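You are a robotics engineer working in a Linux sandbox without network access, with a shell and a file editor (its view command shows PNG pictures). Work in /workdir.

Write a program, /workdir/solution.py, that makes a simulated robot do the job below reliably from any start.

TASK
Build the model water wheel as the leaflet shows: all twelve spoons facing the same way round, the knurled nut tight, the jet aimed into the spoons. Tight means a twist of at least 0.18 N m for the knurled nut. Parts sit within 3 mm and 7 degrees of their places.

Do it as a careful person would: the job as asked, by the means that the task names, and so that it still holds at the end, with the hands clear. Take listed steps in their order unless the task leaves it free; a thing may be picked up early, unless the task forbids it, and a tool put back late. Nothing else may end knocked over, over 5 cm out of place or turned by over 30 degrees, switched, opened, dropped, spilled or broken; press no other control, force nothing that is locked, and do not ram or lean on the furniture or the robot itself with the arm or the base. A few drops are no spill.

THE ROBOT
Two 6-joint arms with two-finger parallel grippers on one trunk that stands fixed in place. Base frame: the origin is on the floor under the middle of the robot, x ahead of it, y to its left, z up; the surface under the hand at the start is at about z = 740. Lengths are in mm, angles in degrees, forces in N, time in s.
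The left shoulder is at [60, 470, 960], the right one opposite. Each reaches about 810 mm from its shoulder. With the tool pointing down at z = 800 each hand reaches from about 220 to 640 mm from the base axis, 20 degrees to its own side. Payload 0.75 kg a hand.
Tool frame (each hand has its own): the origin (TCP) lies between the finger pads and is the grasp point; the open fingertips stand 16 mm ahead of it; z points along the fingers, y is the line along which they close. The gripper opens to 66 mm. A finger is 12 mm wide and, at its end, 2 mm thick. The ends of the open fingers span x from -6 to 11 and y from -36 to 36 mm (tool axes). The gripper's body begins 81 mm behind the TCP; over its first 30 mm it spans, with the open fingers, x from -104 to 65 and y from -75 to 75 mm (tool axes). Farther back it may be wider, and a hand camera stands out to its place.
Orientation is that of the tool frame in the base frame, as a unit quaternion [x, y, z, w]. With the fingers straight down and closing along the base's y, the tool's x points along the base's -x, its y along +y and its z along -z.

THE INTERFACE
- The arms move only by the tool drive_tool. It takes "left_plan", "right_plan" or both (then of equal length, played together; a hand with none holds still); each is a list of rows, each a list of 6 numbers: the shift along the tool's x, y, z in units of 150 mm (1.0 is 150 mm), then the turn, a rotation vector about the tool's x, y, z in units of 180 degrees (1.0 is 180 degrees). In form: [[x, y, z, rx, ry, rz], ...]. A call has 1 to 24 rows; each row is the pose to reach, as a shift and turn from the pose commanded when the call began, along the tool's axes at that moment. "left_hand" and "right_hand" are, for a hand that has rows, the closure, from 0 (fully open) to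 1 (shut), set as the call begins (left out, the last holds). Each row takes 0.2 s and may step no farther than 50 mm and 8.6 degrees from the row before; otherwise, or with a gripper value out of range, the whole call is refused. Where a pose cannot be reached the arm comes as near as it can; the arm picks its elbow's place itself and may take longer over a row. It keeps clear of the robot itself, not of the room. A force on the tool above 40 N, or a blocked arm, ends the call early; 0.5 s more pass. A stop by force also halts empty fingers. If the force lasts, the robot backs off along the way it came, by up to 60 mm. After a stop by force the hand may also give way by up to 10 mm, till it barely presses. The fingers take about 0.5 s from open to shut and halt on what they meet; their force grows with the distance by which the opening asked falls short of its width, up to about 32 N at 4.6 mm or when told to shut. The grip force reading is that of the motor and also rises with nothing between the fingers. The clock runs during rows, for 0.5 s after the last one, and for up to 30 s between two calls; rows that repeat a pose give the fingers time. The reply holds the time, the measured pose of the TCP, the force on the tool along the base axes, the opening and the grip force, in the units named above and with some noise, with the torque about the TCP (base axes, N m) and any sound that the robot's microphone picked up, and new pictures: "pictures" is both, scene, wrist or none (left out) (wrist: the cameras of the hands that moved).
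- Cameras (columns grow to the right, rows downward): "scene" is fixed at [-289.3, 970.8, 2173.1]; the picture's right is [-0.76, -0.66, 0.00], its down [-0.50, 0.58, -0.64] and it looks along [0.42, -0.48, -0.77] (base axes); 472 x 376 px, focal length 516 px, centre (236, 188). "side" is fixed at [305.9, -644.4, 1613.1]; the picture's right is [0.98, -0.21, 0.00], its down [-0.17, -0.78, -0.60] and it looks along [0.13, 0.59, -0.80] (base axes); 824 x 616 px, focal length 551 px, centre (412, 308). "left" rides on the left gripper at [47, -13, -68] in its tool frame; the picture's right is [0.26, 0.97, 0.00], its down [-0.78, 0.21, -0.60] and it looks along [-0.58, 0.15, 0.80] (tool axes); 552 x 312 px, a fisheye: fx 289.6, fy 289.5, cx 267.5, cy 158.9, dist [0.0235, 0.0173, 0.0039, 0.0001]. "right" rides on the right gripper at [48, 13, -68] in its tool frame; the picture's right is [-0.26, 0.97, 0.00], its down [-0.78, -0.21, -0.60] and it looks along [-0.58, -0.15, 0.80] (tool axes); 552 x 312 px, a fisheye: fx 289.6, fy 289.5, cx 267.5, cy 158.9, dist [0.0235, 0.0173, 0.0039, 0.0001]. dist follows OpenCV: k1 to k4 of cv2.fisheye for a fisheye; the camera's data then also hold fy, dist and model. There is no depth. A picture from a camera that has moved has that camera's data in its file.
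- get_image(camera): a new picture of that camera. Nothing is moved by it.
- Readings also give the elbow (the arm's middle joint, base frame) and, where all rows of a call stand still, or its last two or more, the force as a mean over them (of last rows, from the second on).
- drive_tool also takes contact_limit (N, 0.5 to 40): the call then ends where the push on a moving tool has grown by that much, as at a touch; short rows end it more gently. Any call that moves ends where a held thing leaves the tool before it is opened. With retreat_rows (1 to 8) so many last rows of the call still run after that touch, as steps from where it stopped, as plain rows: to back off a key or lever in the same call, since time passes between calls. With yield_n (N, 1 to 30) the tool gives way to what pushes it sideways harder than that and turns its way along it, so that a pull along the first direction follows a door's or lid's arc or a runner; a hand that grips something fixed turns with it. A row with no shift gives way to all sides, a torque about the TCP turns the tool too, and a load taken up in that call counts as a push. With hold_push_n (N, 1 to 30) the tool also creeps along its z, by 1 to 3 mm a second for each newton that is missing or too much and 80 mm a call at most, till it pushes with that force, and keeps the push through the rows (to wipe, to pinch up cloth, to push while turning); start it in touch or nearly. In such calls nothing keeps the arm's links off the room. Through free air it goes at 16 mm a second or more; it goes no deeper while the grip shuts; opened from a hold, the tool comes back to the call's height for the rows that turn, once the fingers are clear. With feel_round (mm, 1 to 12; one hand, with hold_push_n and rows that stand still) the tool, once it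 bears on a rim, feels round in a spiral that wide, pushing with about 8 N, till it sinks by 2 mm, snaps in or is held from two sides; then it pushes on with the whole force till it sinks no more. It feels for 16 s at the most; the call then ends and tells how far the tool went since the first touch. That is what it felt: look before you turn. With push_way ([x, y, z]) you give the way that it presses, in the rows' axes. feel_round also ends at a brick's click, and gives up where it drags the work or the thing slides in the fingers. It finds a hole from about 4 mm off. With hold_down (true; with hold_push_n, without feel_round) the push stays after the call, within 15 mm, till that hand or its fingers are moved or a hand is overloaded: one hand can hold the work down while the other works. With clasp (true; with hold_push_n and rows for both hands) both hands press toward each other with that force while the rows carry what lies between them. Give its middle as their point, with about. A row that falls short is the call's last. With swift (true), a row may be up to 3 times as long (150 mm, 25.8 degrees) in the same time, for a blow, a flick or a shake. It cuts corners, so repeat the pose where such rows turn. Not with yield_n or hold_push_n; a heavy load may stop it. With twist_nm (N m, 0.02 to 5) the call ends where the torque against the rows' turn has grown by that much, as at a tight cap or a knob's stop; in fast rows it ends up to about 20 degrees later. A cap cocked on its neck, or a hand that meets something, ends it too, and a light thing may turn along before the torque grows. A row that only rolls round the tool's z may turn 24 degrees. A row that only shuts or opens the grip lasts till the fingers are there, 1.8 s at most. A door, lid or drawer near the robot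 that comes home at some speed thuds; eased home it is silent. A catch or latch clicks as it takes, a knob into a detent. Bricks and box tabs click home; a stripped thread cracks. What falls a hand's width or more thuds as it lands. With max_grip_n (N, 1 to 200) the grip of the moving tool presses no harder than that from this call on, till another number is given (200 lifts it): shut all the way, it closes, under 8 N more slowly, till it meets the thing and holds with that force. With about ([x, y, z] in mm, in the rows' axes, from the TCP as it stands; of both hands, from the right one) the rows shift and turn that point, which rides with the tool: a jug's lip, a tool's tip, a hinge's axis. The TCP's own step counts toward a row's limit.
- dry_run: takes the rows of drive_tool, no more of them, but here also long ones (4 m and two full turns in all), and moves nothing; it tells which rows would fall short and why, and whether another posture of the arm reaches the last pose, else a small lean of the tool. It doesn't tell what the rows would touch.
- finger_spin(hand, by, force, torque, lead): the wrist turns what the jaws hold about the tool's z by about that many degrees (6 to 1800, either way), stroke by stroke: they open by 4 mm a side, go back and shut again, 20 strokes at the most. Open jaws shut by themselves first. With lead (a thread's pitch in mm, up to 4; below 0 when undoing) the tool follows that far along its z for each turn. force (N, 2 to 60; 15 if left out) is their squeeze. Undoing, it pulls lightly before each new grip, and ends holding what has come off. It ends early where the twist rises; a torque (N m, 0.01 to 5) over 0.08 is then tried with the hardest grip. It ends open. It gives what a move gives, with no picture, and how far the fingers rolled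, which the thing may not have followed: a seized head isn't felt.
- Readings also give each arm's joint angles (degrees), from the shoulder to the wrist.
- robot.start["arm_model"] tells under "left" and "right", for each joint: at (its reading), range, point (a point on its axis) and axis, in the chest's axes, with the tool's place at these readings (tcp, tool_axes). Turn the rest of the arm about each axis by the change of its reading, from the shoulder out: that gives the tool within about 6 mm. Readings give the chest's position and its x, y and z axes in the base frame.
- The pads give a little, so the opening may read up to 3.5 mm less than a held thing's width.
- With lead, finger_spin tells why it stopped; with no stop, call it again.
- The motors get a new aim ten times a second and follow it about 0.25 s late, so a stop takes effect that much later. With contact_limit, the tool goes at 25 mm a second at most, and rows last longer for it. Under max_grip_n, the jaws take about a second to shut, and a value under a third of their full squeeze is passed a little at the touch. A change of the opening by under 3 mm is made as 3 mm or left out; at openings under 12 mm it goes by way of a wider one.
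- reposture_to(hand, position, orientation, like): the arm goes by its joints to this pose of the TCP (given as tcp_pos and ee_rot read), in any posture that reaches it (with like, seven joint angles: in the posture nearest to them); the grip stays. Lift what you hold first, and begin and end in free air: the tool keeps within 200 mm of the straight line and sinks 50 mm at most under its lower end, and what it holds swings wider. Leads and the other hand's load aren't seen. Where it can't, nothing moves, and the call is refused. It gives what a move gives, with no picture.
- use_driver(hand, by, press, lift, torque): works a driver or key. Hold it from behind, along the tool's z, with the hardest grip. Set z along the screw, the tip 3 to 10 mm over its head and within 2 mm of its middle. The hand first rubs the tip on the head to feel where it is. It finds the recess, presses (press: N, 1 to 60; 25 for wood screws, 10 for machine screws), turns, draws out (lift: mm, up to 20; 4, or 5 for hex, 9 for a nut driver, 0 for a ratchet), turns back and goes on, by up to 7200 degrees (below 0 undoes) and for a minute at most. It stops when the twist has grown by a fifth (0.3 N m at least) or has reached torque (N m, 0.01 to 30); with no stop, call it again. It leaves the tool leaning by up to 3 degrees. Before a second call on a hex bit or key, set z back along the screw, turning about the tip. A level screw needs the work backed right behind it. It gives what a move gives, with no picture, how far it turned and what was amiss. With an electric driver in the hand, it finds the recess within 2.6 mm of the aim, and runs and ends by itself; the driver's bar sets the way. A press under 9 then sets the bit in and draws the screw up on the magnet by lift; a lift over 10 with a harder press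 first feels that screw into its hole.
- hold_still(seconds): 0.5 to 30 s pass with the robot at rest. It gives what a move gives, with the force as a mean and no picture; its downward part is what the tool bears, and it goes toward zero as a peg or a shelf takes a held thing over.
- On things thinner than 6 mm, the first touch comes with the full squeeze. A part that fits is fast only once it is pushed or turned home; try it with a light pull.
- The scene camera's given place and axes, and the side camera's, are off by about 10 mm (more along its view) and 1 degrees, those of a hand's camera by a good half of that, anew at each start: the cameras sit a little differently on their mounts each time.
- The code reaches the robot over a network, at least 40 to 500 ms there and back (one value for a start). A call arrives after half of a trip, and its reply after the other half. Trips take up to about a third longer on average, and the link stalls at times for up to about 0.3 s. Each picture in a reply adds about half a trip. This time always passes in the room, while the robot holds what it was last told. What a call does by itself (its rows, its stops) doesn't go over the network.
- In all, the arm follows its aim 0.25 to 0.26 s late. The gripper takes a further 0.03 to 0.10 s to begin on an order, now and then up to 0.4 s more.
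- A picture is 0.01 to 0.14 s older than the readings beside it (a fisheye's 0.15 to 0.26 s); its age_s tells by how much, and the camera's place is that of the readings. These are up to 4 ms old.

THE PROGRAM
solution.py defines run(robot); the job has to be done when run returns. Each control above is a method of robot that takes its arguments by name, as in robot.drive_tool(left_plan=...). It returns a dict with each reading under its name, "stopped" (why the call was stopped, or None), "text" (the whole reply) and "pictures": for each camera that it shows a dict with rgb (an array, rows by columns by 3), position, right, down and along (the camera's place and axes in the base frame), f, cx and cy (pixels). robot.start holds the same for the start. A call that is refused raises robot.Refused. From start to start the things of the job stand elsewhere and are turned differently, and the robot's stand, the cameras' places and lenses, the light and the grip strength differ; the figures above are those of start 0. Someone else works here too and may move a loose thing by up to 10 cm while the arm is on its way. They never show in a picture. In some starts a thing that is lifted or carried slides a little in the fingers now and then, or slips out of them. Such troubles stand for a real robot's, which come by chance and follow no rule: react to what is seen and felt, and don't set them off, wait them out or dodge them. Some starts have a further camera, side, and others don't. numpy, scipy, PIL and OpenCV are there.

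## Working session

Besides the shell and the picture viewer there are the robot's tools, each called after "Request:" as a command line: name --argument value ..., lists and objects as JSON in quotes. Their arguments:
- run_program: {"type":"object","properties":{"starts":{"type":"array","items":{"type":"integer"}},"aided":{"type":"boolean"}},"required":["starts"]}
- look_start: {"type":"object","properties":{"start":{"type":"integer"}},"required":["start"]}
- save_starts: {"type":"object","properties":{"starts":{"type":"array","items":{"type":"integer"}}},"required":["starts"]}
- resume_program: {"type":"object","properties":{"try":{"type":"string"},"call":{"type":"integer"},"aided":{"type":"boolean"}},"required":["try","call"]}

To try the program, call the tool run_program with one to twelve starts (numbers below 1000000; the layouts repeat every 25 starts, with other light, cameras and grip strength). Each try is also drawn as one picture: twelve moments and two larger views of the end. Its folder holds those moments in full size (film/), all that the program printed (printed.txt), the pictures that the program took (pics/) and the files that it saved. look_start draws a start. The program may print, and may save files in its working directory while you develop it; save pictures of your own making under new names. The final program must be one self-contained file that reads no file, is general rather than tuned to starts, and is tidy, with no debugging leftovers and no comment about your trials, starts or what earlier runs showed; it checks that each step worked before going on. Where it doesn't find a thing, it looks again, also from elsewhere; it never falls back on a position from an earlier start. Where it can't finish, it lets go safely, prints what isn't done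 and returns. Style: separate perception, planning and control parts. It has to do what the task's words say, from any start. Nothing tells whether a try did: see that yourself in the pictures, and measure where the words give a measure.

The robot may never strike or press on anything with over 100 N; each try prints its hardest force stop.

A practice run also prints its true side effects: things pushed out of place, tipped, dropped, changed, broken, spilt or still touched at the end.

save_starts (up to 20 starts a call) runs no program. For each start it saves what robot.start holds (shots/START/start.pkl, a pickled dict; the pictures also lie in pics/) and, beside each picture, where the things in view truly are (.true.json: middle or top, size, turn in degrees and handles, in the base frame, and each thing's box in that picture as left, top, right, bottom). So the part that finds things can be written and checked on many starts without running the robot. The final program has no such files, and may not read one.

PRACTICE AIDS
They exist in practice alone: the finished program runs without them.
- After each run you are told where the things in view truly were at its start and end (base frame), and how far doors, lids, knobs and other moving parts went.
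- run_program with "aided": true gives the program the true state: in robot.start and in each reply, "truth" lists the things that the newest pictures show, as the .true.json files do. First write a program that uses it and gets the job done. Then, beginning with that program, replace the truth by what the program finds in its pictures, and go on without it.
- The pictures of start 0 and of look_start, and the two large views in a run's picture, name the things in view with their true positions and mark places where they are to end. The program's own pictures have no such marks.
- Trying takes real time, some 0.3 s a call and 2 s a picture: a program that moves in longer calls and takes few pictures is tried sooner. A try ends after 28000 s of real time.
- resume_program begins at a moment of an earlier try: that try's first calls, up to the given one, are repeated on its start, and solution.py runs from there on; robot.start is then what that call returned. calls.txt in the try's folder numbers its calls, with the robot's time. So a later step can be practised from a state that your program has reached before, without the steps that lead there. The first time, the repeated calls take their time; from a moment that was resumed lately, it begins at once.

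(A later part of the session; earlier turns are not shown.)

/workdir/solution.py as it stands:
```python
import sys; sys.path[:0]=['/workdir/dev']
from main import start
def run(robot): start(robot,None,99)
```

```bash
cd /workdir; cat src/75*.py
```

```text
# ----------------------------------------------------------------------------------------------------------------
# Control: what the two arms do with parts
# ----------------------------------------------------------------------------------------------------------------

EMPTY_GAP = 2.5
GENTLE_SQUEEZE, FULL_SQUEEZE = 10, 200


class Crew:
    """Both arms, and what they know of the scene."""

    def __init__(self, robot):
        self.arms = {side: Arm(robot, side) for side in OTHER}
        for side, arm in self.arms.items():
            arm.mate = self.arms[OTHER[side]]
        self.scene = Scene()
        self.planner = Planner(self.scene, {side: arm.calibration for side, arm in self.arms.items()})

    def obstacles(self, arm):
        return self.scene.things + arm.mate.things()

    def move(self, arm, pose, picture=False):
        """Goes to a pose through free air."""
        if not arm.sure:
            arm.rebase()
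        goal = arm.calibration.joints(pose)
        route = plan_route(self.scene, arm, goal, self.obstacles(arm)) if joint_room(goal, JOINT_SLACK) > 0 else None
        if route is None:
            raise Trouble(f'the {arm.side} arm finds no free way')
        return arm.go_by(route, picture)

    def park(self, arm):
        pose = shift(330, -450 * INWARD[arm.side], 980) @ pointing(0, 0, 0)
        if np.linalg.norm((arm.pose - pose)[:3, 3]) > 30:
            self.move(arm, pose)

    def survey(self, arm):
        self.park(arm.mate)
        return [self.move(arm, pose, picture=True) for pose in survey_poses(arm.calibration)]

    def inspect(self, arm, point, count, height=150):
        """Views of a point from different sides."""
        if arm.load is None and arm.gap < FULL_GAP - 3:
            arm.set_gap(FULL_GAP)
        poses = viewpoints(self.scene, arm, point, height, count, self.obstacles(arm))
        if not poses:
            raise Trouble(f'the {arm.side} arm finds no place to look from')
        return [self.move(arm, pose, picture=True) for pose in poses]

    def check_base(self, base, views):
        """Moves the stand or the hub, and all that is joined to it, to where the views have it."""
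        pose = refit_base(views, base, self.scene)
        if pose is None:
            raise Astray(base, f'the {base.shape.name} is not where it was')
        self.scene.move_base(base, pose)
        if base.shape is HUB and not self.scene.seated(COVER):
            self.count_spoons(base, views)

    def count_spoons(self, hub, views):
        """Notes which slots are filled. A spoon that counts as loose stays so, even in a slot."""
        slots = hub.pose @ seat_of(SPOON).poses
        bases = [[spoon.base for spoon in self.scene.at_place(SPOON, slot)] for slot in slots]
        seated, clear = np.array([(hub in some, None not in some) for some in bases]).T
        filled = clear & filled_slots(clear * slot_signs(views, hub, slots), seated)
        others = self.scene.without(*self.scene.seated(SPOON))
        self.scene.things[:] = others + [Thing(SPOON, slot, hub) for slot in slots[filled]]

    def check_part(self, part, views):
        """Moves a loose part to where the views have it."""
        found = refit_loose(views, part, self.scene)
        if min(found.merit, merit(views[-1:], found, self.scene.without(part), 2) + 0.2) < FAIR_MERIT:
            raise Astray(part, f'the {part.shape.name} is not where it was')
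        part.pose = found.pose

    def check_load(self, arm, view):
        """Sees how a part lies in the hand. Returns whether that is still as its grip has it."""
        shape = arm.load.shape
        if arm.gap < EMPTY_GAP:
            raise Trouble(f'the {shape.name} is not in the hand')
        found = refit_held(view, shape, arm.grip, self.obstacles(arm))
        arm.load.merit = found.merit
        if found.merit < POOR_MERIT:
            raise Trouble(f'the {shape.name} cannot be made out in the hand')
        arm.load.pose = inverse(view.tool) @ found.pose
        distance, angle = deviation(shape, arm.load.pose, inverse(arm.grip.pose))
        if distance < 4.5 and angle < 9:
            return True
        width = arm.grip.width if abs(arm.gap - arm.grip.width) < 5 else round(arm.gap)
        arm.grip = Grip(inverse(arm.load.pose), width, opening_for(width), 0.0)
        return False

    def reach(self, arm, goal):
        """Brings the open fingers from their stand-off to a pose. If they land on something, they try beside it."""
        def miss():
            return np.linalg.norm(step_between(arm.pose, aim)[:3])

        for aside in (0, -1.5, 1.5, -3, 3):
            aim = goal @ shift(0, aside, 0)
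            arm.go_straight(backed(aim, 0.3))
            arm.go_straight(aim, pace=3, free=not aside)
            for _ in range(2):
                if miss() > 0.9:
                    arm.go_straight(aim, free=False)
            if miss() < 3.5:
                return
        raise Trouble(f'something is in the way of the {arm.side} hand')

    def shut(self, arm, grip, squeeze=FULL_SQUEEZE):
        arm.set_gap(0, max_grip_n=squeeze)
        if arm.gap < max(EMPTY_GAP, grip.width - 10):
            raise Trouble(f'the {arm.side} hand did not get hold')

    def grasp(self, arm, part, hold):
        self.reach(arm, arrival(part, hold))
        self.shut(arm, hold.grip)
        arm.load, arm.grip = Thing(part.shape, inverse(hold.grip.pose)), hold.grip

    def release(self, arm, gap, picture=False):
        arm.load = arm.grip = None
        arm.set_gap(gap, max_grip_n=FULL_SQUEEZE)
        return arm.go_straight(backed(arm.pose), pace=5, picture=picture)

    def withdraw(self, arm):
        """Takes an empty hand back from what it is close to."""
        if arm.load is None and self.scene.room(apply(arm.pose, arm.points()), self.obstacles(arm)).min() < ROUTE_ROOM:
            self.release(arm, opening_for(arm.gap) if arm.closure == 1 else arm.gap)

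    def take(self, arm, part, hold, views):
        """Takes up a loose part, of which there are some views."""
        arm.set_gap(hold.grip.gap)
        self.check_part(part, views + [self.move(arm, backed(arrival(part, hold)), picture=True)])
        if np.linalg.norm(step_between(arm.pose, backed(arrival(part, hold))) / [1, 1, 1, 2, 2, 2]) > 8:
            raise Trouble(f'the {part.shape.name} lies otherwise than it seemed')
        self.grasp(arm, part, hold)
        self.scene.things.remove(part)
        axle = self.scene.stand.place + AXLE_TOP * UP
        threaded = np.linalg.norm((part.centre - axle)[:2]) < 15
        lift = max(LIFT, threaded * (axle[2] + 20 - apply(part.pose, part.shape.corners)[:, 2].min()))
        self.check_load(arm, arm.go_straight(shift(0, 0, lift) @ arm.pose, pace=5, picture=True))

    def pass_over(self, giver, hold):
        """Hands the load to the other arm, and gets out of its way; unless that sees it facing the other way."""
        taker, shape = giver.mate, giver.load.shape
        taker.set_gap(min(hold.grip.gap + 16, FULL_GAP))
        if not self.check_load(giver, self.move(giver, hold.meeting @ inverse(giver.load.pose), picture=True)):
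            raise Trouble(f'the {shape.name} has slid in the hand')
        part = giver.held()[0]
        views = [self.move(taker, backed(arrival(part, hold), 2), picture=True)]
        views[0].blinds = hand_things(giver.pose, giver.gap)
        part, lead = either_way(views, part, partial(refit_offered, views, giver.pose), ())
        if lead > -DOUBT:
            taker.set_gap(hold.grip.gap)
            views.append(taker.go_straight(backed(arrival(part, hold)), picture=True))
            views[1].blinds = views[0].blinds
            part = refit(views, part, SEATED_SD, ())
        if part.merit < FAIR_MERIT:
            raise Trouble(f'the {taker.side} hand cannot make out the {shape.name}')
        if lead <= -DOUBT:
            giver.load.pose = giver.load.pose @ TELLTALES[shape][0]
            giver.grip = giver.grip._replace(pose=inverse(giver.load.pose))
            return
        self.grasp(taker, part, hold)
        self.release(giver, giver.grip.gap)
        self.park(giver)
        self.check_load(taker, taker.look())

    def lower(self, arm, goal, entry):
        """Lowers the load from just over its entry to a pose, wriggling where it catches. Returns if it got there."""
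        def tool(height, x=0.0, y=0.0):
            return shift(x, y, height) @ goal @ rz(4 * x * y / max(np.hypot(x, y), 0.1)) @ inverse(arm.load.pose)

        def above(height):
            return (arm.pose @ arm.load.pose - goal)[2, 3] > height

        arm.go_straight(tool(entry + 2), pace=2)
        for height in np.linspace(entry - 4, -2, int(entry / 9) + 2):
            arm.go_straight(tool(height), pace=2, free=False)
            for radius in (0.8, 1.5, 2.2):
                if above(max(height + 2.5, 1.8)):
                    arm.go_along([tool(height, *point) for point in circle(radius, 12)] + [tool(height)], free=False)
            if above(max(height, 0) + 3.5):
                return False
        return True

    def seat(self, arm, base, place, views):
        """Puts the load down into a place on the base, of which there are some views, and keeps hold of it."""
        shape, entry = arm.load.shape, seat_of(arm.load.shape).entry

        def tool(height):
            return shift(0, 0, height) @ base.pose @ place @ inverse(arm.load.pose)

        for height, go in ((HOVER, partial(self.move, arm)), (5, partial(arm.go_straight, pace=3))):
            views = views + [go(tool(entry + height), picture=True)]
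            if not self.check_load(arm, views[-1]):
                raise Trouble(f'the {shape.name} has slid in the hand')
            self.check_base(base, views)
            if self.scene.at_place(shape, base.pose @ place):
                raise Trouble(f'the place for the {shape.name} is taken')
        try:
            if not self.lower(arm, base.pose @ place, entry):
                raise Trouble(f'the {shape.name} does not go into its place')
        except Trouble:
            rise = (tool(entry + HOVER) - arm.pose)[2, 3]
            arm.go_straight(shift(0, 0, rise) @ arm.pose, pace=4, free=False)
            raise

    def put_down(self, arm):
        """Lays the load on a free spot, and leaves it to the scene."""
        pose = self.planner.resting_pose(arm.side, arm.load, arm.points())
        if pose is None:
            raise Trouble(f'there is no room to put the {arm.load.shape.name} down')
        self.move(arm, shift(0, 0, 40) @ pose)
        for height in range(32, -9, -4):
            arm.go_straight(shift(0, 0, height) @ pose, pace=2, free=False)
            if (arm.pose - pose)[2, 3] > height + 3:
                break
        part = arm.held()[0]
        self.release(arm, arm.grip.gap)
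        self.scene.things.append(part)

    def turn_wheel(self, hub, angle):
        """Turns the wheel by its sleeve, anticlockwise by an angle or by as much of it as one stroke allows."""
        things = self.scene.without(hub)
        strokes = [self.planner.stroke(side, SLEEVE_GRIPS, hub.pose, things, abs(angle)) for side in OTHER]
        if not any(strokes):
            raise Trouble('no hand can turn the wheel')
        stroke = min(filter(None, strokes), key=lambda item: item.cost)
        arm, headings = self.arms[stroke.side], stroke.headings[::-1 if angle > 0 else 1]
        self.park(arm.mate)
        before = hub.pose
        self.check_base(hub, self.inspect(arm, hub.centre, 2))
        frame = shift(hub.place) @ shift(-before[:3, 3]) @ before
        tools = [frame @ rz(turn) @ stroke.grip.pose for turn in headings]
        arm.set_gap(stroke.grip.gap)
        self.move(arm, backed(tools[0]))
        self.reach(arm, tools[0])
        self.shut(arm, stroke.grip, GENTLE_SQUEEZE)
        arm.go_along(tools[1:], free=False)
        self.scene.move(hub, hub.pose @ rz(headings[-1] - headings[0]))
        self.release(arm, stroke.grip.gap)

    def draw_stand(self, arm, stand, move):
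        """Slides the bare stand by its axle."""
        grip = AXLE_GRIPS[self.planner.pick_costs(arm.side, stand, AXLE_GRIPS).argmin()]
        arm.set_gap(grip.gap)
        self.move(arm, backed(stand.pose @ grip.pose))
        self.reach(arm, stand.pose @ grip.pose)
        self.shut(arm, grip)
        start = aim = arm.pose
        for _ in range(4):
            rest = (move - (arm.pose - start)[:3, 3]) * [1, 1, 0]
            if np.linalg.norm(rest) > 3:
                aim = shift(0.9 * rest) @ aim
                arm.go_straight(aim, pace=2, free=False)
        arm.go_straight(arm.pose, free=False)
        stand.pose = shift((arm.pose - start)[:3, 3] * [1, 1, 0]) @ stand.pose
        self.release(arm, grip.gap)
```

```bash
cd /workdir; cat src/80*.py
```

```text
# ----------------------------------------------------------------------------------------------------------------
# The job
# ----------------------------------------------------------------------------------------------------------------

ATTEMPTS = 14
TIGHT_TWIST, MOST_TURNS = 0.2, 7


class Job:
    """The steps of the leaflet. Each is checked, and tried again if it did not work."""

    def __init__(self, robot):
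        self.crew = Crew(robot)
        self.arms, self.scene, self.planner = self.crew.arms, self.crew.scene, self.crew.planner
        self.missing, self.stand_home = {}, None

    def steps(self):
        def fitting(shape):
            return f'fit the {shape.name}', partial(self.fit, shape, 1)

        spoons = [(f'fit spoon {count}', partial(self.fit, SPOON, count)) for count in range(1, SLOTS + 1)]
        return [('find the parts', self.find_parts), ('set the stand within reach', self.set_stand), fitting(WASHER),
                fitting(HUB), *spoons, ('check the spoons', self.check_spoons), fitting(COVER), fitting(NUT),
                ('tighten the nut', self.tighten), fitting(PULLEY), fitting(NOZZLE),
                ('take the hands away', self.clear_hands)]

    def persist(self, name, step):
        """Returns whether the step was done in the end."""
        trouble = None
        for attempt in range(ATTEMPTS):
            try:
                if trouble:
                    self.recover(trouble, afresh=attempt % 5 == 0)
                step()
                return True
            except Trouble as error:
                print(f'{name}: {error}')
                trouble = error
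        return False

    def recover(self, trouble, afresh):
        """Frees the hands, and brings the scene up to date after some trouble. Afresh, a load is put down."""
        for arm in self.arms.values():
            if arm.load is not None and arm.gap < EMPTY_GAP:
                self.missing[arm.load.shape] = np.r_[arm.held()[0].centre[:2], TABLE + 20]
                arm.load = arm.grip = None
        for arm in self.arms.values():
            self.crew.withdraw(arm)
        if isinstance(trouble, Astray):
            if trouble.thing.base is None and trouble.thing.shape is not STAND:
                self.missing[trouble.thing.shape] = trouble.thing.centre
                self.scene.things[:] = self.scene.without(trouble.thing)
            else:
                self.find_stand()
        for arm in self.arms.values():
            if arm.load is not None and (afresh or arm.load.merit < POOR_MERIT):
                self.crew.put_down(arm)

    def free_arm(self, point):
        """The empty hand that is nearest to a point, with the other out of its way."""
        arm = min((arm for arm in self.arms.values() if arm.load is None),
                  key=lambda arm: np.linalg.norm(point - SHOULDERS[arm.side]))
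        self.crew.park(arm.mate)
        return arm

    def survey(self):
        for arm in self.arms.values():
            if arm.gap < FULL_GAP - 3:
                arm.set_gap(FULL_GAP)
        return self.crew.survey(self.arms[RIGHT]) + self.crew.survey(self.arms[LEFT])

    def find_parts(self):
        views = self.survey()
        self.scene.furnish(*read_surveys(views))
        self.stand_home = self.scene.stand.place.copy()
        for shape in LOOKS:
            self.scene.things += find(views, shape, self.scene, SLOTS if shape is SPOON else 1)

    def set_stand(self):
        """Draws the stand a little nearer, if the hands could hardly get at its socket where it is."""
        stand = self.scene.stand
        if self.planner.stand_shift(stand, self.stand_home) is not None:
            arm = self.free_arm(stand.place)
            self.look_at_base(arm, WASHER)
            move = self.planner.stand_shift(stand, self.stand_home)
            if move is not None:
                self.crew.draw_stand(arm, stand, move)
                self.look_at_base(arm, WASHER)

    def find_stand(self):
        stand = self.scene.stand
        point = stand.place + 60 * UP
        views = self.crew.inspect(self.free_arm(point), point, 4, 240)
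        self.scene.move(stand, find_landmark(views, STAND, stand.place[:2] + [[-260], [260]]).pose)
        self.stand_home = stand.place.copy()

    def search(self, shape, views, bounds=None):
        """Adds a part of a shape to the scene, if the views show one on the table or on the stand."""
        for raised in (0, 25, 50):
            found = find(views, shape, self.scene, 1, bounds, raised)
            self.scene.things += found
            if found:
                return True
        return False

    def search_near(self, shape, point):
        arm, views = self.free_arm(point), []
        for height, reach in ((180, 140), (270, 240)):
            views += self.crew.inspect(arm, point, 3, height)
            if self.search(shape, views, point[:2] + [[-reach], [reach]]):
                return

    def base_for(self, shape):
        return self.scene.all(seat_of(shape).base)[0]

    def places_for(self, shape):
        return self.base_for(shape).pose @ seat_of(shape).poses

    def free_places(self, shape, part=None):
        """For each place of a shape's seat, whether it is free, or will be once a part has been taken."""
        return np.array([all(thing is part for thing in self.scene.at_place(shape, pose)) for pose in self.places_for(shape)])

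    def choose(self, shape):
        """A loose part of a shape, and its way. It is looked for where it went missing, or else everywhere."""
        if shape in self.missing:
            self.search_near(shape, self.missing.pop(shape))
        if not self.scene.loose(shape) and not self.search(shape, self.survey()):
            raise Trouble(f'no {shape.name} is to be seen')
        for part in self.planner.in_turn(self.scene.loose(shape)):
            way = self.planner.way_from_table(part, self.places_for(shape))
            if way:
                return part, way
        part = self.scene.loose(shape)[0]
        self.look_at_base(self.free_arm(self.places_for(shape)[0, :3, 3]), shape)
        self.crew.check_part(part, self.crew.inspect(self.free_arm(part.centre), part.centre, 3))
        raise Trouble(f'the hands cannot get at the {shape.name}')

    def fetch(self, shape):
        """Takes up a part. Returns the views of its base that were taken for it."""
        part, way = self.choose(shape)
        base_views, last = [], way.holds[-1]
        if shape is not SPOON or not self.scene.seated(SPOON):
            base_views = self.look_at_base(self.arms[last.side], shape)
        if shape is SPOON and not self.scene.on_wheel(part):
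            base_views = self.turn_wheel_to(last) or base_views

        def way_for(hand):
            places = self.places_for(shape)
            return (self.planner.way_from_table(part, places[self.free_places(shape, part)], [hand.side])
                    or self.scene.on_wheel(part) and self.planner.way_from_table(part, places, [hand.side]))

        first = self.arms[way.holds[0].side]
        for arm in (first, first.mate):
            if arm is first or way_for(arm):
                self.crew.park(arm.mate)
                views = self.crew.inspect(arm, part.centre, 2)
                self.crew.check_part(part, views)
                way = way_for(arm)
                if way:
                    self.crew.take(arm, part, way.holds[0], views)
                    return base_views
        raise Trouble(f'the hands cannot get at the {shape.name}')

    def turn_wheel_to(self, hold):
        """Turns the wheel till a hold can get at a free slot. Returns the views taken after that, if it was turned."""
        views = []
        for _ in range(4):
            turn = self.planner.wheel_turn(hold, self.places_for(SPOON), self.free_places(SPOON))
            if not turn:
                break
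            self.crew.turn_wheel(self.base_for(SPOON), turn * 360 // SLOTS)
            views = self.look_at_base(self.arms[hold.side], SPOON)
        return views

    def look_at_base(self, arm, shape):
        """Brings the place of a shape's seat up to date. Returns the views that were taken."""
        base, seat = self.base_for(shape), seat_of(shape)
        self.crew.park(arm.mate)
        views = self.crew.inspect(arm, apply(base.pose, seat.poses[:, :3, 3].mean(0) + seat.entry / 2 * UP), 2)
        self.crew.check_base(base, views)
        if shape is PULLEY:
            base.pose = refit_square(views, base, self.scene)
        return views

    def carrier(self):
        return next((arm for arm in self.arms.values() if arm.load is not None), None)

    def fit(self, shape, count):
        """Sees to it that so many parts of a shape are in their places."""
        while len(self.scene.seated(shape)) < count:
            if self.carrier():
                self.crew.check_load(self.carrier(), self.carrier().look())
            base_views = self.look_at_base(self.carrier(), shape) if self.carrier() else self.fetch(shape)
            base, places = self.base_for(shape), seat_of(shape).poses[self.free_places(shape)]
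            for _ in range(5):
                arm = self.carrier()
                grip = arm.grip._replace(pose=inverse(arm.load.pose))
                way = self.planner.way_from_hand(arm.side, shape, grip, base.pose @ places)
                if way is None:
                    self.crew.put_down(arm)
                    raise Trouble(f'the {shape.name} has to be taken anew')
                if len(way.holds) == 1:
                    break
                self.crew.pass_over(arm, way.holds[1])
            else:
                raise Trouble(f'the {shape.name} still lies wrongly in the hand')
            self.crew.park(arm.mate)
            place = places[self.planner.nearest_goal(arm.side, arm.joints, shape, grip, base.pose @ places)]
            self.crew.seat(arm, base, place, [view for view in base_views if view.calibration is arm.calibration])
            self.check_seated(arm, shape, place, [self.crew.release(arm, arm.grip.gap, picture=True)])

    def check_seated(self, arm, shape, place, views):
        """Checks that a part is in a place on its base, from more sides if some views leave doubt."""
        base = self.base_for(shape)
        part = Thing(shape, base.pose @ place)
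        self.scene.set_place(shape, part.pose, part)
        found, lead = refit_seated(views, shape, part.pose, self.scene)
        if lead < DOUBT:
            views = self.crew.inspect(arm, part.centre, 2)
            self.crew.check_base(base, views)
            self.scene.things.remove(part)
            found, lead = refit_seated(views, shape, base.pose @ place, self.scene)
        if lead < -DOUBT:
            self.scene.set_place(shape, base.pose @ place, found)
            self.crew.check_part(found, views)
            raise Trouble(f'the {shape.name} is not in its place')
        self.scene.set_place(shape, base.pose @ place, Thing(shape, base.pose @ place, base))

    def check_spoons(self):
        """Looks the wheel over; spoons that are not in their slots are fitted again."""
        self.fit(SPOON, SLOTS)
        hub = self.base_for(SPOON)
        arm = self.free_arm(hub.centre)
        views = self.crew.inspect(arm, hub.centre, 4, 190)
        self.crew.check_base(hub, views)
        if len(self.scene.seated(SPOON)) < SLOTS:
            raise Trouble('a slot is empty')
        for slot in seat_of(SPOON).poses:
            self.check_seated(arm, SPOON, slot, views)

    def tighten(self):
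        """One hand holds the wheel by a spoon, and the other turns the nut till both feel the twist."""
        hub, nut = self.base_for(NUT), self.scene.seated(NUT)[0]
        plan = self.planner.tightening(nut)
        if plan is None:
            raise Trouble('the hands cannot both get at the wheel')
        stroke, spoon, grip = plan
        arm = self.arms[stroke.side]
        self.look_at_base(arm.mate, NUT)
        arm.mate.set_gap(grip.gap)
        self.crew.move(arm.mate, backed(spoon.pose @ grip.pose))
        self.crew.reach(arm.mate, spoon.pose @ grip.pose)
        self.crew.shut(arm.mate, grip)
        self.crew.check_base(hub, self.crew.inspect(arm, nut.place, 2, 130))

        def tools():
            return [shift(nut.place) @ rz(turn) @ stroke.grip.pose for turn in stroke.headings]

        arm.set_gap(stroke.grip.gap)
        self.crew.move(arm, backed(tools()[0]))
        self.crew.reach(arm, tools()[0])
        twists, idle, sweep = [], 0, np.ptp(stroke.headings)
        for _ in range(MOST_TURNS * 360 // sweep):
            self.crew.shut(arm, stroke.grip, GENTLE_SQUEEZE + 3 * max(idle // 180 - 1, 0))
            tight = self.turn_nut(arm, tools(), nut.place, twists)
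            arm.set_gap(stroke.grip.gap)
            if tight:
                gap = self.check_nut(nut, arm.go_straight(backed(arm.pose), pace=5, picture=True), 0)
                break
            gap = self.check_nut(nut, arm.go_along(tools()[::-1], picture=True), PITCH * sweep / 360)
            idle += sweep * (gap < 0.8)
        self.crew.release(arm.mate, grip.gap)
        if not tight or gap > 2:
            raise Trouble('the nut is not tight on the cover')

    def turn_nut(self, arm, tools, centre, twists):
        """Makes one stroke, a little at a time, and notes the twists. It ends when the nut has clearly felt tight."""
        for first in range(1, len(tools), 4):
            arm.go_along([shift(-0.7 * UP) @ tool for tool in tools[first:first + 4]], free=False)
            both = arm.twist_about(centre), -arm.mate.twist_about(centre)
            twists.append(min(np.mean(both), min(both) + 0.06))
            if sum(max(twist - TIGHT_TWIST, 0) for twist in twists) > 0.15:
                return True
        return False

    def check_nut(self, nut, view, sunk):
        """Sees where the nut is after it should have sunk by so much. Returns how far it is above the cover."""
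        hub, lowest = nut.base, DRUM_TOP + COVER_TOP + NUT_HEIGHT / 2
        nut.pose = hub.pose @ shift(0, 0, max(apply(inverse(hub.pose), nut.place)[2] - sunk, lowest))
        laden, others = self.scene.laden(hub), self.scene.without(hub, *self.scene.borne_by(hub))
        self.scene.move_base(hub, align([view], laden, AXLE_SD, NARROW, others).pose)
        nut.pose = refit([view], nut, np.array([0.3, 0.3, 1.5, 0.3, 0.3, 0.3]), self.scene.things).pose
        return apply(inverse(hub.pose), nut.place)[2] - lowest

    def clear_hands(self):
        for arm in self.arms.values():
            if arm.load is not None:
                self.crew.put_down(arm)
        for arm in self.arms.values():
            self.crew.park(arm)


def run(robot):
    job = Job(robot)
    steps = job.steps()
    for index, (name, step) in enumerate(steps):
        if not job.persist(name, step):
            print('Not done:', ', '.join(name for name, _ in steps[index:-1]))
            job.persist(*steps[-1])
            return
    print('The water wheel is built.')
```

```bash
cd /workdir; cat src/38*.py src/70*.py; cat dev/dry.py dev/rf.py dev/go.sh
```

```text
# ----------------------------------------------------------------------------------------------------------------
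# The scene
# ----------------------------------------------------------------------------------------------------------------

# The part of the table that the arms reach, and the top edge of the counter at its right end; from the mats' middle.
TABLE_EDGES = np.array([[-215.0, -612.0], [400.0, 612.0]])
COUNTER_SIDE, COUNTER_TOP = -630.0, 880.0


class Trouble(Exception):
    """A step did not go as it should."""


class Astray(Trouble):
    """A thing is not where the scene has it."""

    def __init__(self, thing, message):
        super().__init__(message)
        self.thing = thing


class Thing:
    """A shape at a pose.

    merit says how well the pictures bore it out, base is the thing on which it is seated, and riders are things
    (in its own frame) that are taken as one with it.
    """

    def __init__(self, shape, pose, base=None, riders=()):
        self.shape, self.pose, self.base, self.riders, self.merit = shape, pose, base, riders, 1.0

    def at(self, pose):
        return Thing(self.shape, pose, riders=self.riders)

    def pieces(self):
        return [self] + [rider.at(self.pose @ rider.pose) for rider in self.riders]

    @property
    def place(self):
        return self.pose[:3, 3]

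    @property
    def centre(self):
        return apply(self.pose, self.shape.centre)


def distances_to(things, points):
    """How far points are from the nearest of the things, up to FIELD_REACH."""
    flat = points.reshape(-1, 3)
    gaps, (x, y, z) = np.full(len(flat), FIELD_REACH), np.ascontiguousarray(flat.T)
    for thing in things:
        centre = thing.centre
        reach = abs(thing.pose[:3, :3]) @ (thing.shape.high - thing.shape.low) / 2 + FIELD_REACH
        near = np.flatnonzero(abs(z - centre[2]) < reach[2])
        near = near[(abs(x[near] - centre[0]) < reach[0]) & (abs(y[near] - centre[1]) < reach[1])]
        if len(near):
            gaps[near] = np.minimum(gaps[near], thing.shape.distances(apply(inverse(thing.pose), flat[near])))
    return gaps.reshape(points.shape[:-1])


class Scene:
    """What is known of the table. Till it has been surveyed, the hands stay above all that may be on it.

    middle is the point between the two mats, and leaflet is the pose of the leaflet's foot.
    """

    def __init__(self):
        self.things = []
        self.floor = TABLE + AXLE_TOP + 5
        self.middle, self.leaflet = np.array([400.0, -40.0]), shift(575, -40, TABLE)

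    def furnish(self, rack, tray, stand, leaflet):
        self.things += [rack, tray, stand]
        self.floor, self.middle, self.leaflet = TABLE, (rack.place + tray.place)[:2] / 2, leaflet.pose

    @property
    def bounds(self):
        return self.middle + TABLE_EDGES

    @property
    def stand(self):
        return self.all(STAND)[0]

    def all(self, shape):
        return [thing for thing in self.things if thing.shape is shape]

    def loose(self, shape):
        return [thing for thing in self.all(shape) if thing.base is None]

    def seated(self, shape):
        return [thing for thing in self.all(shape) if thing.base is not None]

    def without(self, *things):
        return [thing for thing in self.things if thing not in things]

    def at_place(self, shape, pose):
        """The things of a shape, seated or loose, that take up the place of one at a pose."""
        centre = apply(pose, shape.centre)
        return [thing for thing in self.all(shape) if np.linalg.norm(thing.centre - centre) < 15]

    def set_place(self, shape, pose, *things):
        """Notes what things of a shape there are at a place."""
        self.things[:] = self.without(*self.at_place(shape, pose)) + list(things)

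    def on_wheel(self, thing):
        offset = thing.centre - self.stand.place
        return np.linalg.norm(offset[:2]) < 110 and offset[2] > BOSS_TOP

    def borne_by(self, base):
        """All that is seated on a thing, or on what is seated on it."""
        own = [thing for thing in self.things if thing.base is base]
        return own + [thing for one in own for thing in self.borne_by(one)]

    def laden(self, base):
        """A copy of a thing, with all that it bears as its riders."""
        riders = [thing.at(inverse(base.pose) @ thing.pose) for thing in self.borne_by(base)]
        return Thing(base.shape, base.pose, riders=riders)

    def move(self, base, pose):
        """Moves a thing, and all that it bears."""
        move = pose @ inverse(base.pose)
        for thing in self.borne_by(base):
            thing.pose = move @ thing.pose
        base.pose = pose

    def move_base(self, base, pose):
        """Moves the stand, or the hub and the stand with it."""
        self.move(self.stand, shift(pose[:3, 3] - base.place) @ self.stand.pose)
        self.move(base, pose)

    def off_leaflet(self, points):
        """How far points are from the space in which the leaflet leans."""
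        local = apply(inverse(self.leaflet @ LEAFLET_FACE), points)
        return np.maximum(-local[..., 0], abs(local[..., 1]) - LEAFLET_WIDTH / 2) - 6

    def room(self, points, things):
        """How far points are from the furniture, the robot's platform, the leaflet and some things."""
        x, y, z = np.moveaxis(points, -1, 0)
        beside = y - self.middle[1] - COUNTER_SIDE
        counter = np.maximum(beside, z - COUNTER_TOP + np.minimum(beside + 60, 0))
        platform = np.maximum(x - 188, z - 838)
        fixtures = np.minimum.reduce([z - self.floor, counter, platform, self.off_leaflet(points)])
        return np.minimum(fixtures, distances_to(things, points))
# ----------------------------------------------------------------------------------------------------------------
# Control
# ----------------------------------------------------------------------------------------------------------------

ROW_UNITS = np.array([150.0, 150.0, 150.0, 180.0, 180.0, 180.0])
MOST_ROWS = 24


class Arm:
    """Leads one arm, with allowance for the sag and the friction of its joints.

    mate is the other arm. load is what the hand holds, in the tool's frame, and grip is the grip by which it does.
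    """

    def __init__(self, robot, side):
        self.robot, self.side = robot, side
        self.read(robot.start)
        picture = robot.start['pictures'][side]
        camera = shift(picture['position'])
        camera[:3, :3] = Rotation.from_matrix(np.c_[picture['right'], picture['down'], picture['along']]).as_matrix()
        self.calibration = Calibration(side, inverse(self.reading) @ camera)
        self.command, self.sure = self.reading, False
        self.trims = np.zeros((2, 6))
        self.closure = 0.0
        self.mate = self.load = self.grip = None

    def read(self, reply):
        self.reading = shift(reply[self.side + '_tcp_pos'])
        self.reading[:3, :3] = Rotation.from_quat(reply[self.side + '_ee_rot']).as_matrix()
        self.joints = solve_joints(self.side, self.reading)
        self.gap = reply[self.side + '_finger_gap']
        self.force = np.array(reply[self.side + '_contact_force'])
        self.torque = np.array(reply[self.side + '_ft_torque'])

    def ask(self, control, **arguments):
        try:
            reply = control(**arguments)
        except self.robot.Refused as refusal:
            raise Trouble(f'the robot refused a move of the {self.side} arm: {refusal}') from refusal
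        self.read(reply)
        self.mate.read(reply)
        return reply

    @property
    def pose(self):
        return self.calibration.tool(self.joints)

    def twist_about(self, point):
        """The torque (N m) on the hand about the upright axis through a point."""
        return (self.torque + cross(self.pose[:3, 3] - point, self.force) / 1000)[2]

    def points(self):
        """Points of the hand and of what it holds, in the tool's frame."""
        points = hand_points(self.gap)
        return points if self.load is None else np.r_[points, apply(self.load.pose, self.load.shape.outline)]

    def held(self):
        return [] if self.load is None else [Thing(self.load.shape, self.pose @ self.load.pose)]

    def things(self):
        """The arm and what it holds, as things to keep clear of."""
        frames = self.calibration.frames(self.joints)
        return hand_things(frames[-1], self.gap) + [Thing(ARM_LINK, frames[3] @ shift(0, 0, -FOREARM))] + self.held()

    def band(self, joints):
        return np.array(sag_and_friction(self.side, joints, 0.0 if self.load is None else self.load.shape.mass)) + self.trims

    def rebase(self):
        """Commands the pose at which the arm stands, so that the command is known. Only in free air."""
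        joints = self.joints - self.band(self.joints)[0]
        pose, sign = tool_pose(self.side, joints), INWARD[self.side]
        like = np.insert(joints * [sign, 1, 1, sign, 1, sign], 2, 0.0)
        self.ask(self.robot.reposture_to, hand=self.side, position=pose[:3, 3].tolist(), like=like.tolist(),
                 orientation=Rotation.from_matrix(pose[:3, :3]).as_quat().tolist())
        self.command, self.sure = pose, True

    def play(self, poses, **options):
        """Commands poses, one to a row, with more rows between those that are too far apart."""
        rows, before = [], self.command
        for pose in poses:
            step = step_between(before, pose)
            rows += poses_between(before, pose, int(max(np.linalg.norm(step[:3]) / 47, np.linalg.norm(step[3:]) / 8.3)) + 1)
            before = pose
        *firsts, last = np.array_split(rows, -(-len(rows) // MOST_ROWS))
        for part in firsts:
            self.call(part)
        return self.call(last, **options)

    def call(self, rows, **options):
        plan = [(step_between(self.command, row) / ROW_UNITS).tolist() for row in rows]
        reply = self.ask(self.robot.drive_tool, **{self.side + '_plan': plan, self.side + '_hand': self.closure}, **options)
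        self.command = rows[-1]
        if reply['stopped']:
            self.command, self.sure = self.reading, False
            raise Trouble(f'the {self.side} arm was stopped: {reply["stopped"]}')
        return reply

    def follow(self, aims, free=True, picture=False):
        """Leads the joints through aims, one to a row, and lets them come to rest. It learns from free moves."""
        commands, before, push = [], self.joints, np.zeros(6)
        for aim in aims:
            push = np.clip(push + (aim - before) / 0.02, -1, 1)
            sag, friction = self.band(aim)
            commands.append(aim - sag + push * friction)
            before = aim
        commands += [commands[-1]] * 2 + [aims[-1] - sag]
        reply = self.play([tool_pose(self.side, joints) for joints in commands], pictures='wrist' if picture else 'none')
        if free:
            miss = np.clip(self.joints - aims[-1], -0.3, 0.3) * (abs(push) == 1)
            self.trims += 0.12 * np.array([miss, -miss * push])
        return self.view_of(reply) if picture else None

    def go_by(self, route, picture=False):
        """Goes through free air, straight in the joints from one end of a leg to the next."""
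        aims, before = [], self.joints
        for joints in route:
            length = travel(before, joints)
            if length > 1 or joints is route[-1]:
                turn = np.linalg.norm(step_between(tool_pose(self.side, before), tool_pose(self.side, joints))[3:])
                count = int(max(length / 34, turn / 7, abs(joints - before).max() / 7.5)) + 2
                shares = np.interp(np.arange(1, count + 1), [0, 1, count - 1, count], [0, 0.5, count - 1.5, count - 1]) / (count - 1)
                aims += list(before + np.outer(shares, joints - before))
                before = joints
        return self.follow(aims, picture=picture)

    def go_along(self, poses, free=True, picture=False):
        """Leads the tool through poses, one to a row."""
        aims = np.array([self.calibration.joints(pose) for pose in poses])
        if joint_room(aims, JOINT_SLACK).min() < 0:
            raise Trouble(f'the {self.side} arm cannot reach that')
        return self.follow([self.joints + 0.02 * np.clip((aims[0] - self.joints) / 0.02, -1, 1), *aims], free, picture)

    def go_straight(self, pose, pace=8.0, free=True, picture=False):
        """Goes to a pose in a straight line, by so many mm a row."""
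        step = step_between(self.pose, pose)
        count = int(max(np.linalg.norm(step[:3]), 3 * np.linalg.norm(step[3:])) / pace) + 1
        return self.go_along(poses_between(self.pose, pose, count), free, picture)

    def set_gap(self, gap, **options):
        self.closure = float(np.clip(1 - gap / FULL_GAP, 0, 1))
        self.call([self.command] * 2, **options)

    def view_of(self, reply):
        view = View(reply['pictures'][self.side], self.calibration, self.joints, self.gap)
        view.blinds = self.held() + self.mate.things()
        return view

    def look(self):
        self.ask(self.robot.hold_still, seconds=0.5)
        return self.view_of(self.robot.get_image(camera=self.side))
"""dry run of the whole Job with an ideal robot and no perception"""
import os; os.chdir('/tmp')
from main import *
import main
OUT=[]; main.log=lambda *a:OUT.append(' '.join(str(np.round(x,1) if isinstance(x,(np.ndarray,float)) else x) for x in a))
class Fake:
    class Refused(Exception): pass
    def __init__(s,C):
        s.cmd={k:shift(330,-300*INWARD[k],1000)@pointing(0,0,0) for k in OTHER}; s.gap={k:66. for k in OTHER}; s.width=dict(s.gap); s.n=s.rows=s.pics=0; s.job=None; s.hits=[]
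        s.start=s.reply(); s.start['pictures']={k:(lambda c:dict(position=c[:3,3],right=c[:3,0],down=c[:3,1],along=c[:3,2]))(s.meas(k)@C[k].mount) for k in OTHER}
    def meas(s,k):
        j=solve_joints(k,s.cmd[k]); m=s.job.arms[k].load.shape.mass if s.job and s.job.arms[k].load else 0; return tool_pose(k,j+sag_and_friction(k,j,m)[0])
    def reply(s):
        s.n+=1; r={'stopped':None,'text':''}
        for k in OTHER:
            p=s.meas(k); r.update({k+'_tcp_pos':p[:3,3],k+'_ee_rot':Rotation.from_matrix(p[:3,:3]).as_quat(),k+'_finger_gap':s.gap[k],k+'_contact_force':[0,0,0],k+'_ft_torque':[0,0,0]})
        return r
    def drive_tool(s,**a):
        for k in OTHER:
            if k+'_plan' in a:
                rows=[s.cmd[k]@nudge(np.array(r)*ROW_UNITS) for r in a[k+'_plan']]; assert len(rows)<=24; s.rows+=len(rows)
                J=solve_joints(k,np.array(rows)); lo=np.array([-175,-104,2,-175,3,-175]); hi=np.array([175,70,178,175,126,175])
                if not np.all((J>lo)&(J<hi)): main.log('!RANGE',k,J.min(0),J.max(0))
                s.cmd[k]=rows[-1]; s.gap[k]=66*(1-a[k+'_hand']) if a[k+'_hand']<1 else s.width[k]
        s.pics+=a.get('pictures')=='wrist'
        return s.reply()
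    def reposture_to(s,hand,position,like,orientation):
        s.cmd[hand]=shift(position); s.cmd[hand][:3,:3]=Rotation.from_quat(orientation).as_matrix(); return s.reply()
    def hold_still(s,seconds): return s.reply()
    def get_image(s,camera): return s.reply()
class V:
    def __init__(s,arm): s.calibration=arm.calibration; s.tool=arm.pose
Arm.view_of=lambda s,r:V(s)
Crew.check_base=Crew.check_part=lambda *a,**k:None
Crew.check_load=lambda *a:True
lib.sits=lambda *a:True; lib.refit=lambda v,t,*a:t; lib.refit_either_way=lambda v,t,*a:(t,False); lib.refit_square=lambda v,h,s:h.pose
@patch(Crew,'shut')
def _(old,s,arm,grip,*a): arm.robot.width[arm.side]=grip.width; return old(s,arm,grip,*a)
def check_nut(s,nut,view,sunk):
    h=max(apply(inverse(nut.base.pose),nut.place)[2]-sunk,43.85); nut.pose=nut.base.pose@shift(0,0,h); F.tight=h<43.9; return h-43.85
Job.check_nut=check_nut
Arm.twist_about=lambda s,p:F.tight*(0.3 if s.gap>20 else -0.3)
@patch(Crew,'move')
def _(old,s,arm,pose,*a,**k):
    if arm.load is not None and arm.load.shape.mass>0.1 or arm.load is not None and arm.load.shape is COVER:
        r=plan_route(s.scene,arm,arm.calibration.joints(pose),s.obstacles(arm)) or []; P=[arm.joints]+r
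        t=max([angle_between((arm.calibration.tool(j)@arm.load.pose)[:3,2],UP) for a_,b_ in zip(P,P[1:]) for j in np.linspace(a_,b_,20)],default=0)
        if t>20: main.log('!TILT',arm.load.shape.name,round(t))
    return old(s,arm,pose,*a,**k)
for st in map(int,sys.argv[1:]):
    _,C,sc,P=load_scene(st); F=Fake(C); F.tight=False; job=Job(F); F.job=job; OUT.clear(); t=time.time()
    for k in C: job.arms[k].calibration.errors=C[k].errors
    job.scene.__dict__.update(sc.__dict__); job.stand_home=sc.all(STAND)[0].place.copy(); job.search=lambda *a:False; done=[]; lib.ATTEMPTS=3; lib.print=lambda *a:main.log('!',*a)
    for name,step in job.steps()[1:]:
        main.log('STEP',name,F.n)
        if name=='check the spoons' and len(job.scene.seated(SPOON))<12: continue
        if not job.persist(name,step): main.log('!FAILED',name)
    open(f'/workdir/v/dry{st}.txt','w').write('\n'.join(OUT))
    print(st,f'{time.time()-t:.0f}s calls {F.n} rows {F.rows} pics {F.pics} turns',sum('turn_wheel' in l for l in OUT),'; '.join(dict.fromkeys(l for l in OUT if l[0]=='!'))[:400],flush=True)
from main import *
@cache
def index(run,side):
    fs=sorted(glob.glob(f'/workdir/runs/{run}/pics/*_{side}.json'),key=lambda f:int(f.split('/')[-1].split('_')[0])); J=[json.load(open(f)) for f in fs]
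    return fs,np.array([[*j['position'],*np.multiply(j['along'],100)] for j in J])
@cache
def clock(run):
    fs=sorted(glob.glob(f'/workdir/runs/{run}/pics/*.json'),key=lambda f:int(f.split('/')[-1].split('_')[0])); N=[int(f.split('/')[-1].split('_')[0]) for f in fs]
    n=max(int(f.split('/')[-1][1:5]) for f in glob.glob(f'/workdir/runs/{run}/o*.jpg')); return [0,n],[0,max(N)]
def restore(run,v):
    if v.rgb is None:
        fs,P=index(run,v.calibration.side); c=tool_pose(v.calibration.side,v.joints)@v.calibration.mount
        d=np.linalg.norm(P-np.r_[c[:3,3],100*c[:3,2]],axis=1); N=np.array([int(f.split('/')[-1].split('_')[0]) for f in fs])
        k=np.argmin(d+0.02*abs(N-np.interp(v.n,*clock(run)))); v.file=fs[k][:-4]+'png'
        v.rgb=np.ascontiguousarray(cv2.imread(v.file)[...,::-1]); v.locate()
    return v
def refits(run,test=lambda n,tag,thing:True):
    f=open(f'/workdir/runs/{run}/refits.pkl','rb')
    while True:
        try: n,tag,views,thing,sd,others,pivot,fd=pickle.load(f)
        except EOFError: return
        if test(n,tag,thing): yield n,tag,[restore(run,v) for v in views],thing,sd,others,pivot,fd
import importlib.util
def raw(name,file):
    import ast
    t=ast.parse(open(glob.glob(f'/workdir/src/{file}*')[0]).read()); d=[x for x in t.body if getattr(x,'name','')==name]
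    exec(compile(ast.Module(d,[]),name,'exec'),vars(lib)); return getattr(lib,name)
refit=raw('refit','58')
#!/bin/bash
# go.sh [resume ck] [upto]
printf "import sys; sys.path[:0]=['/workdir/dev']\nfrom main import start\ndef run(robot): start(robot,%s,%s)\n" "$([ -n "$1" ] && echo "'$1'" || echo None)" "${2:-99}" > /workdir/solution.py
```

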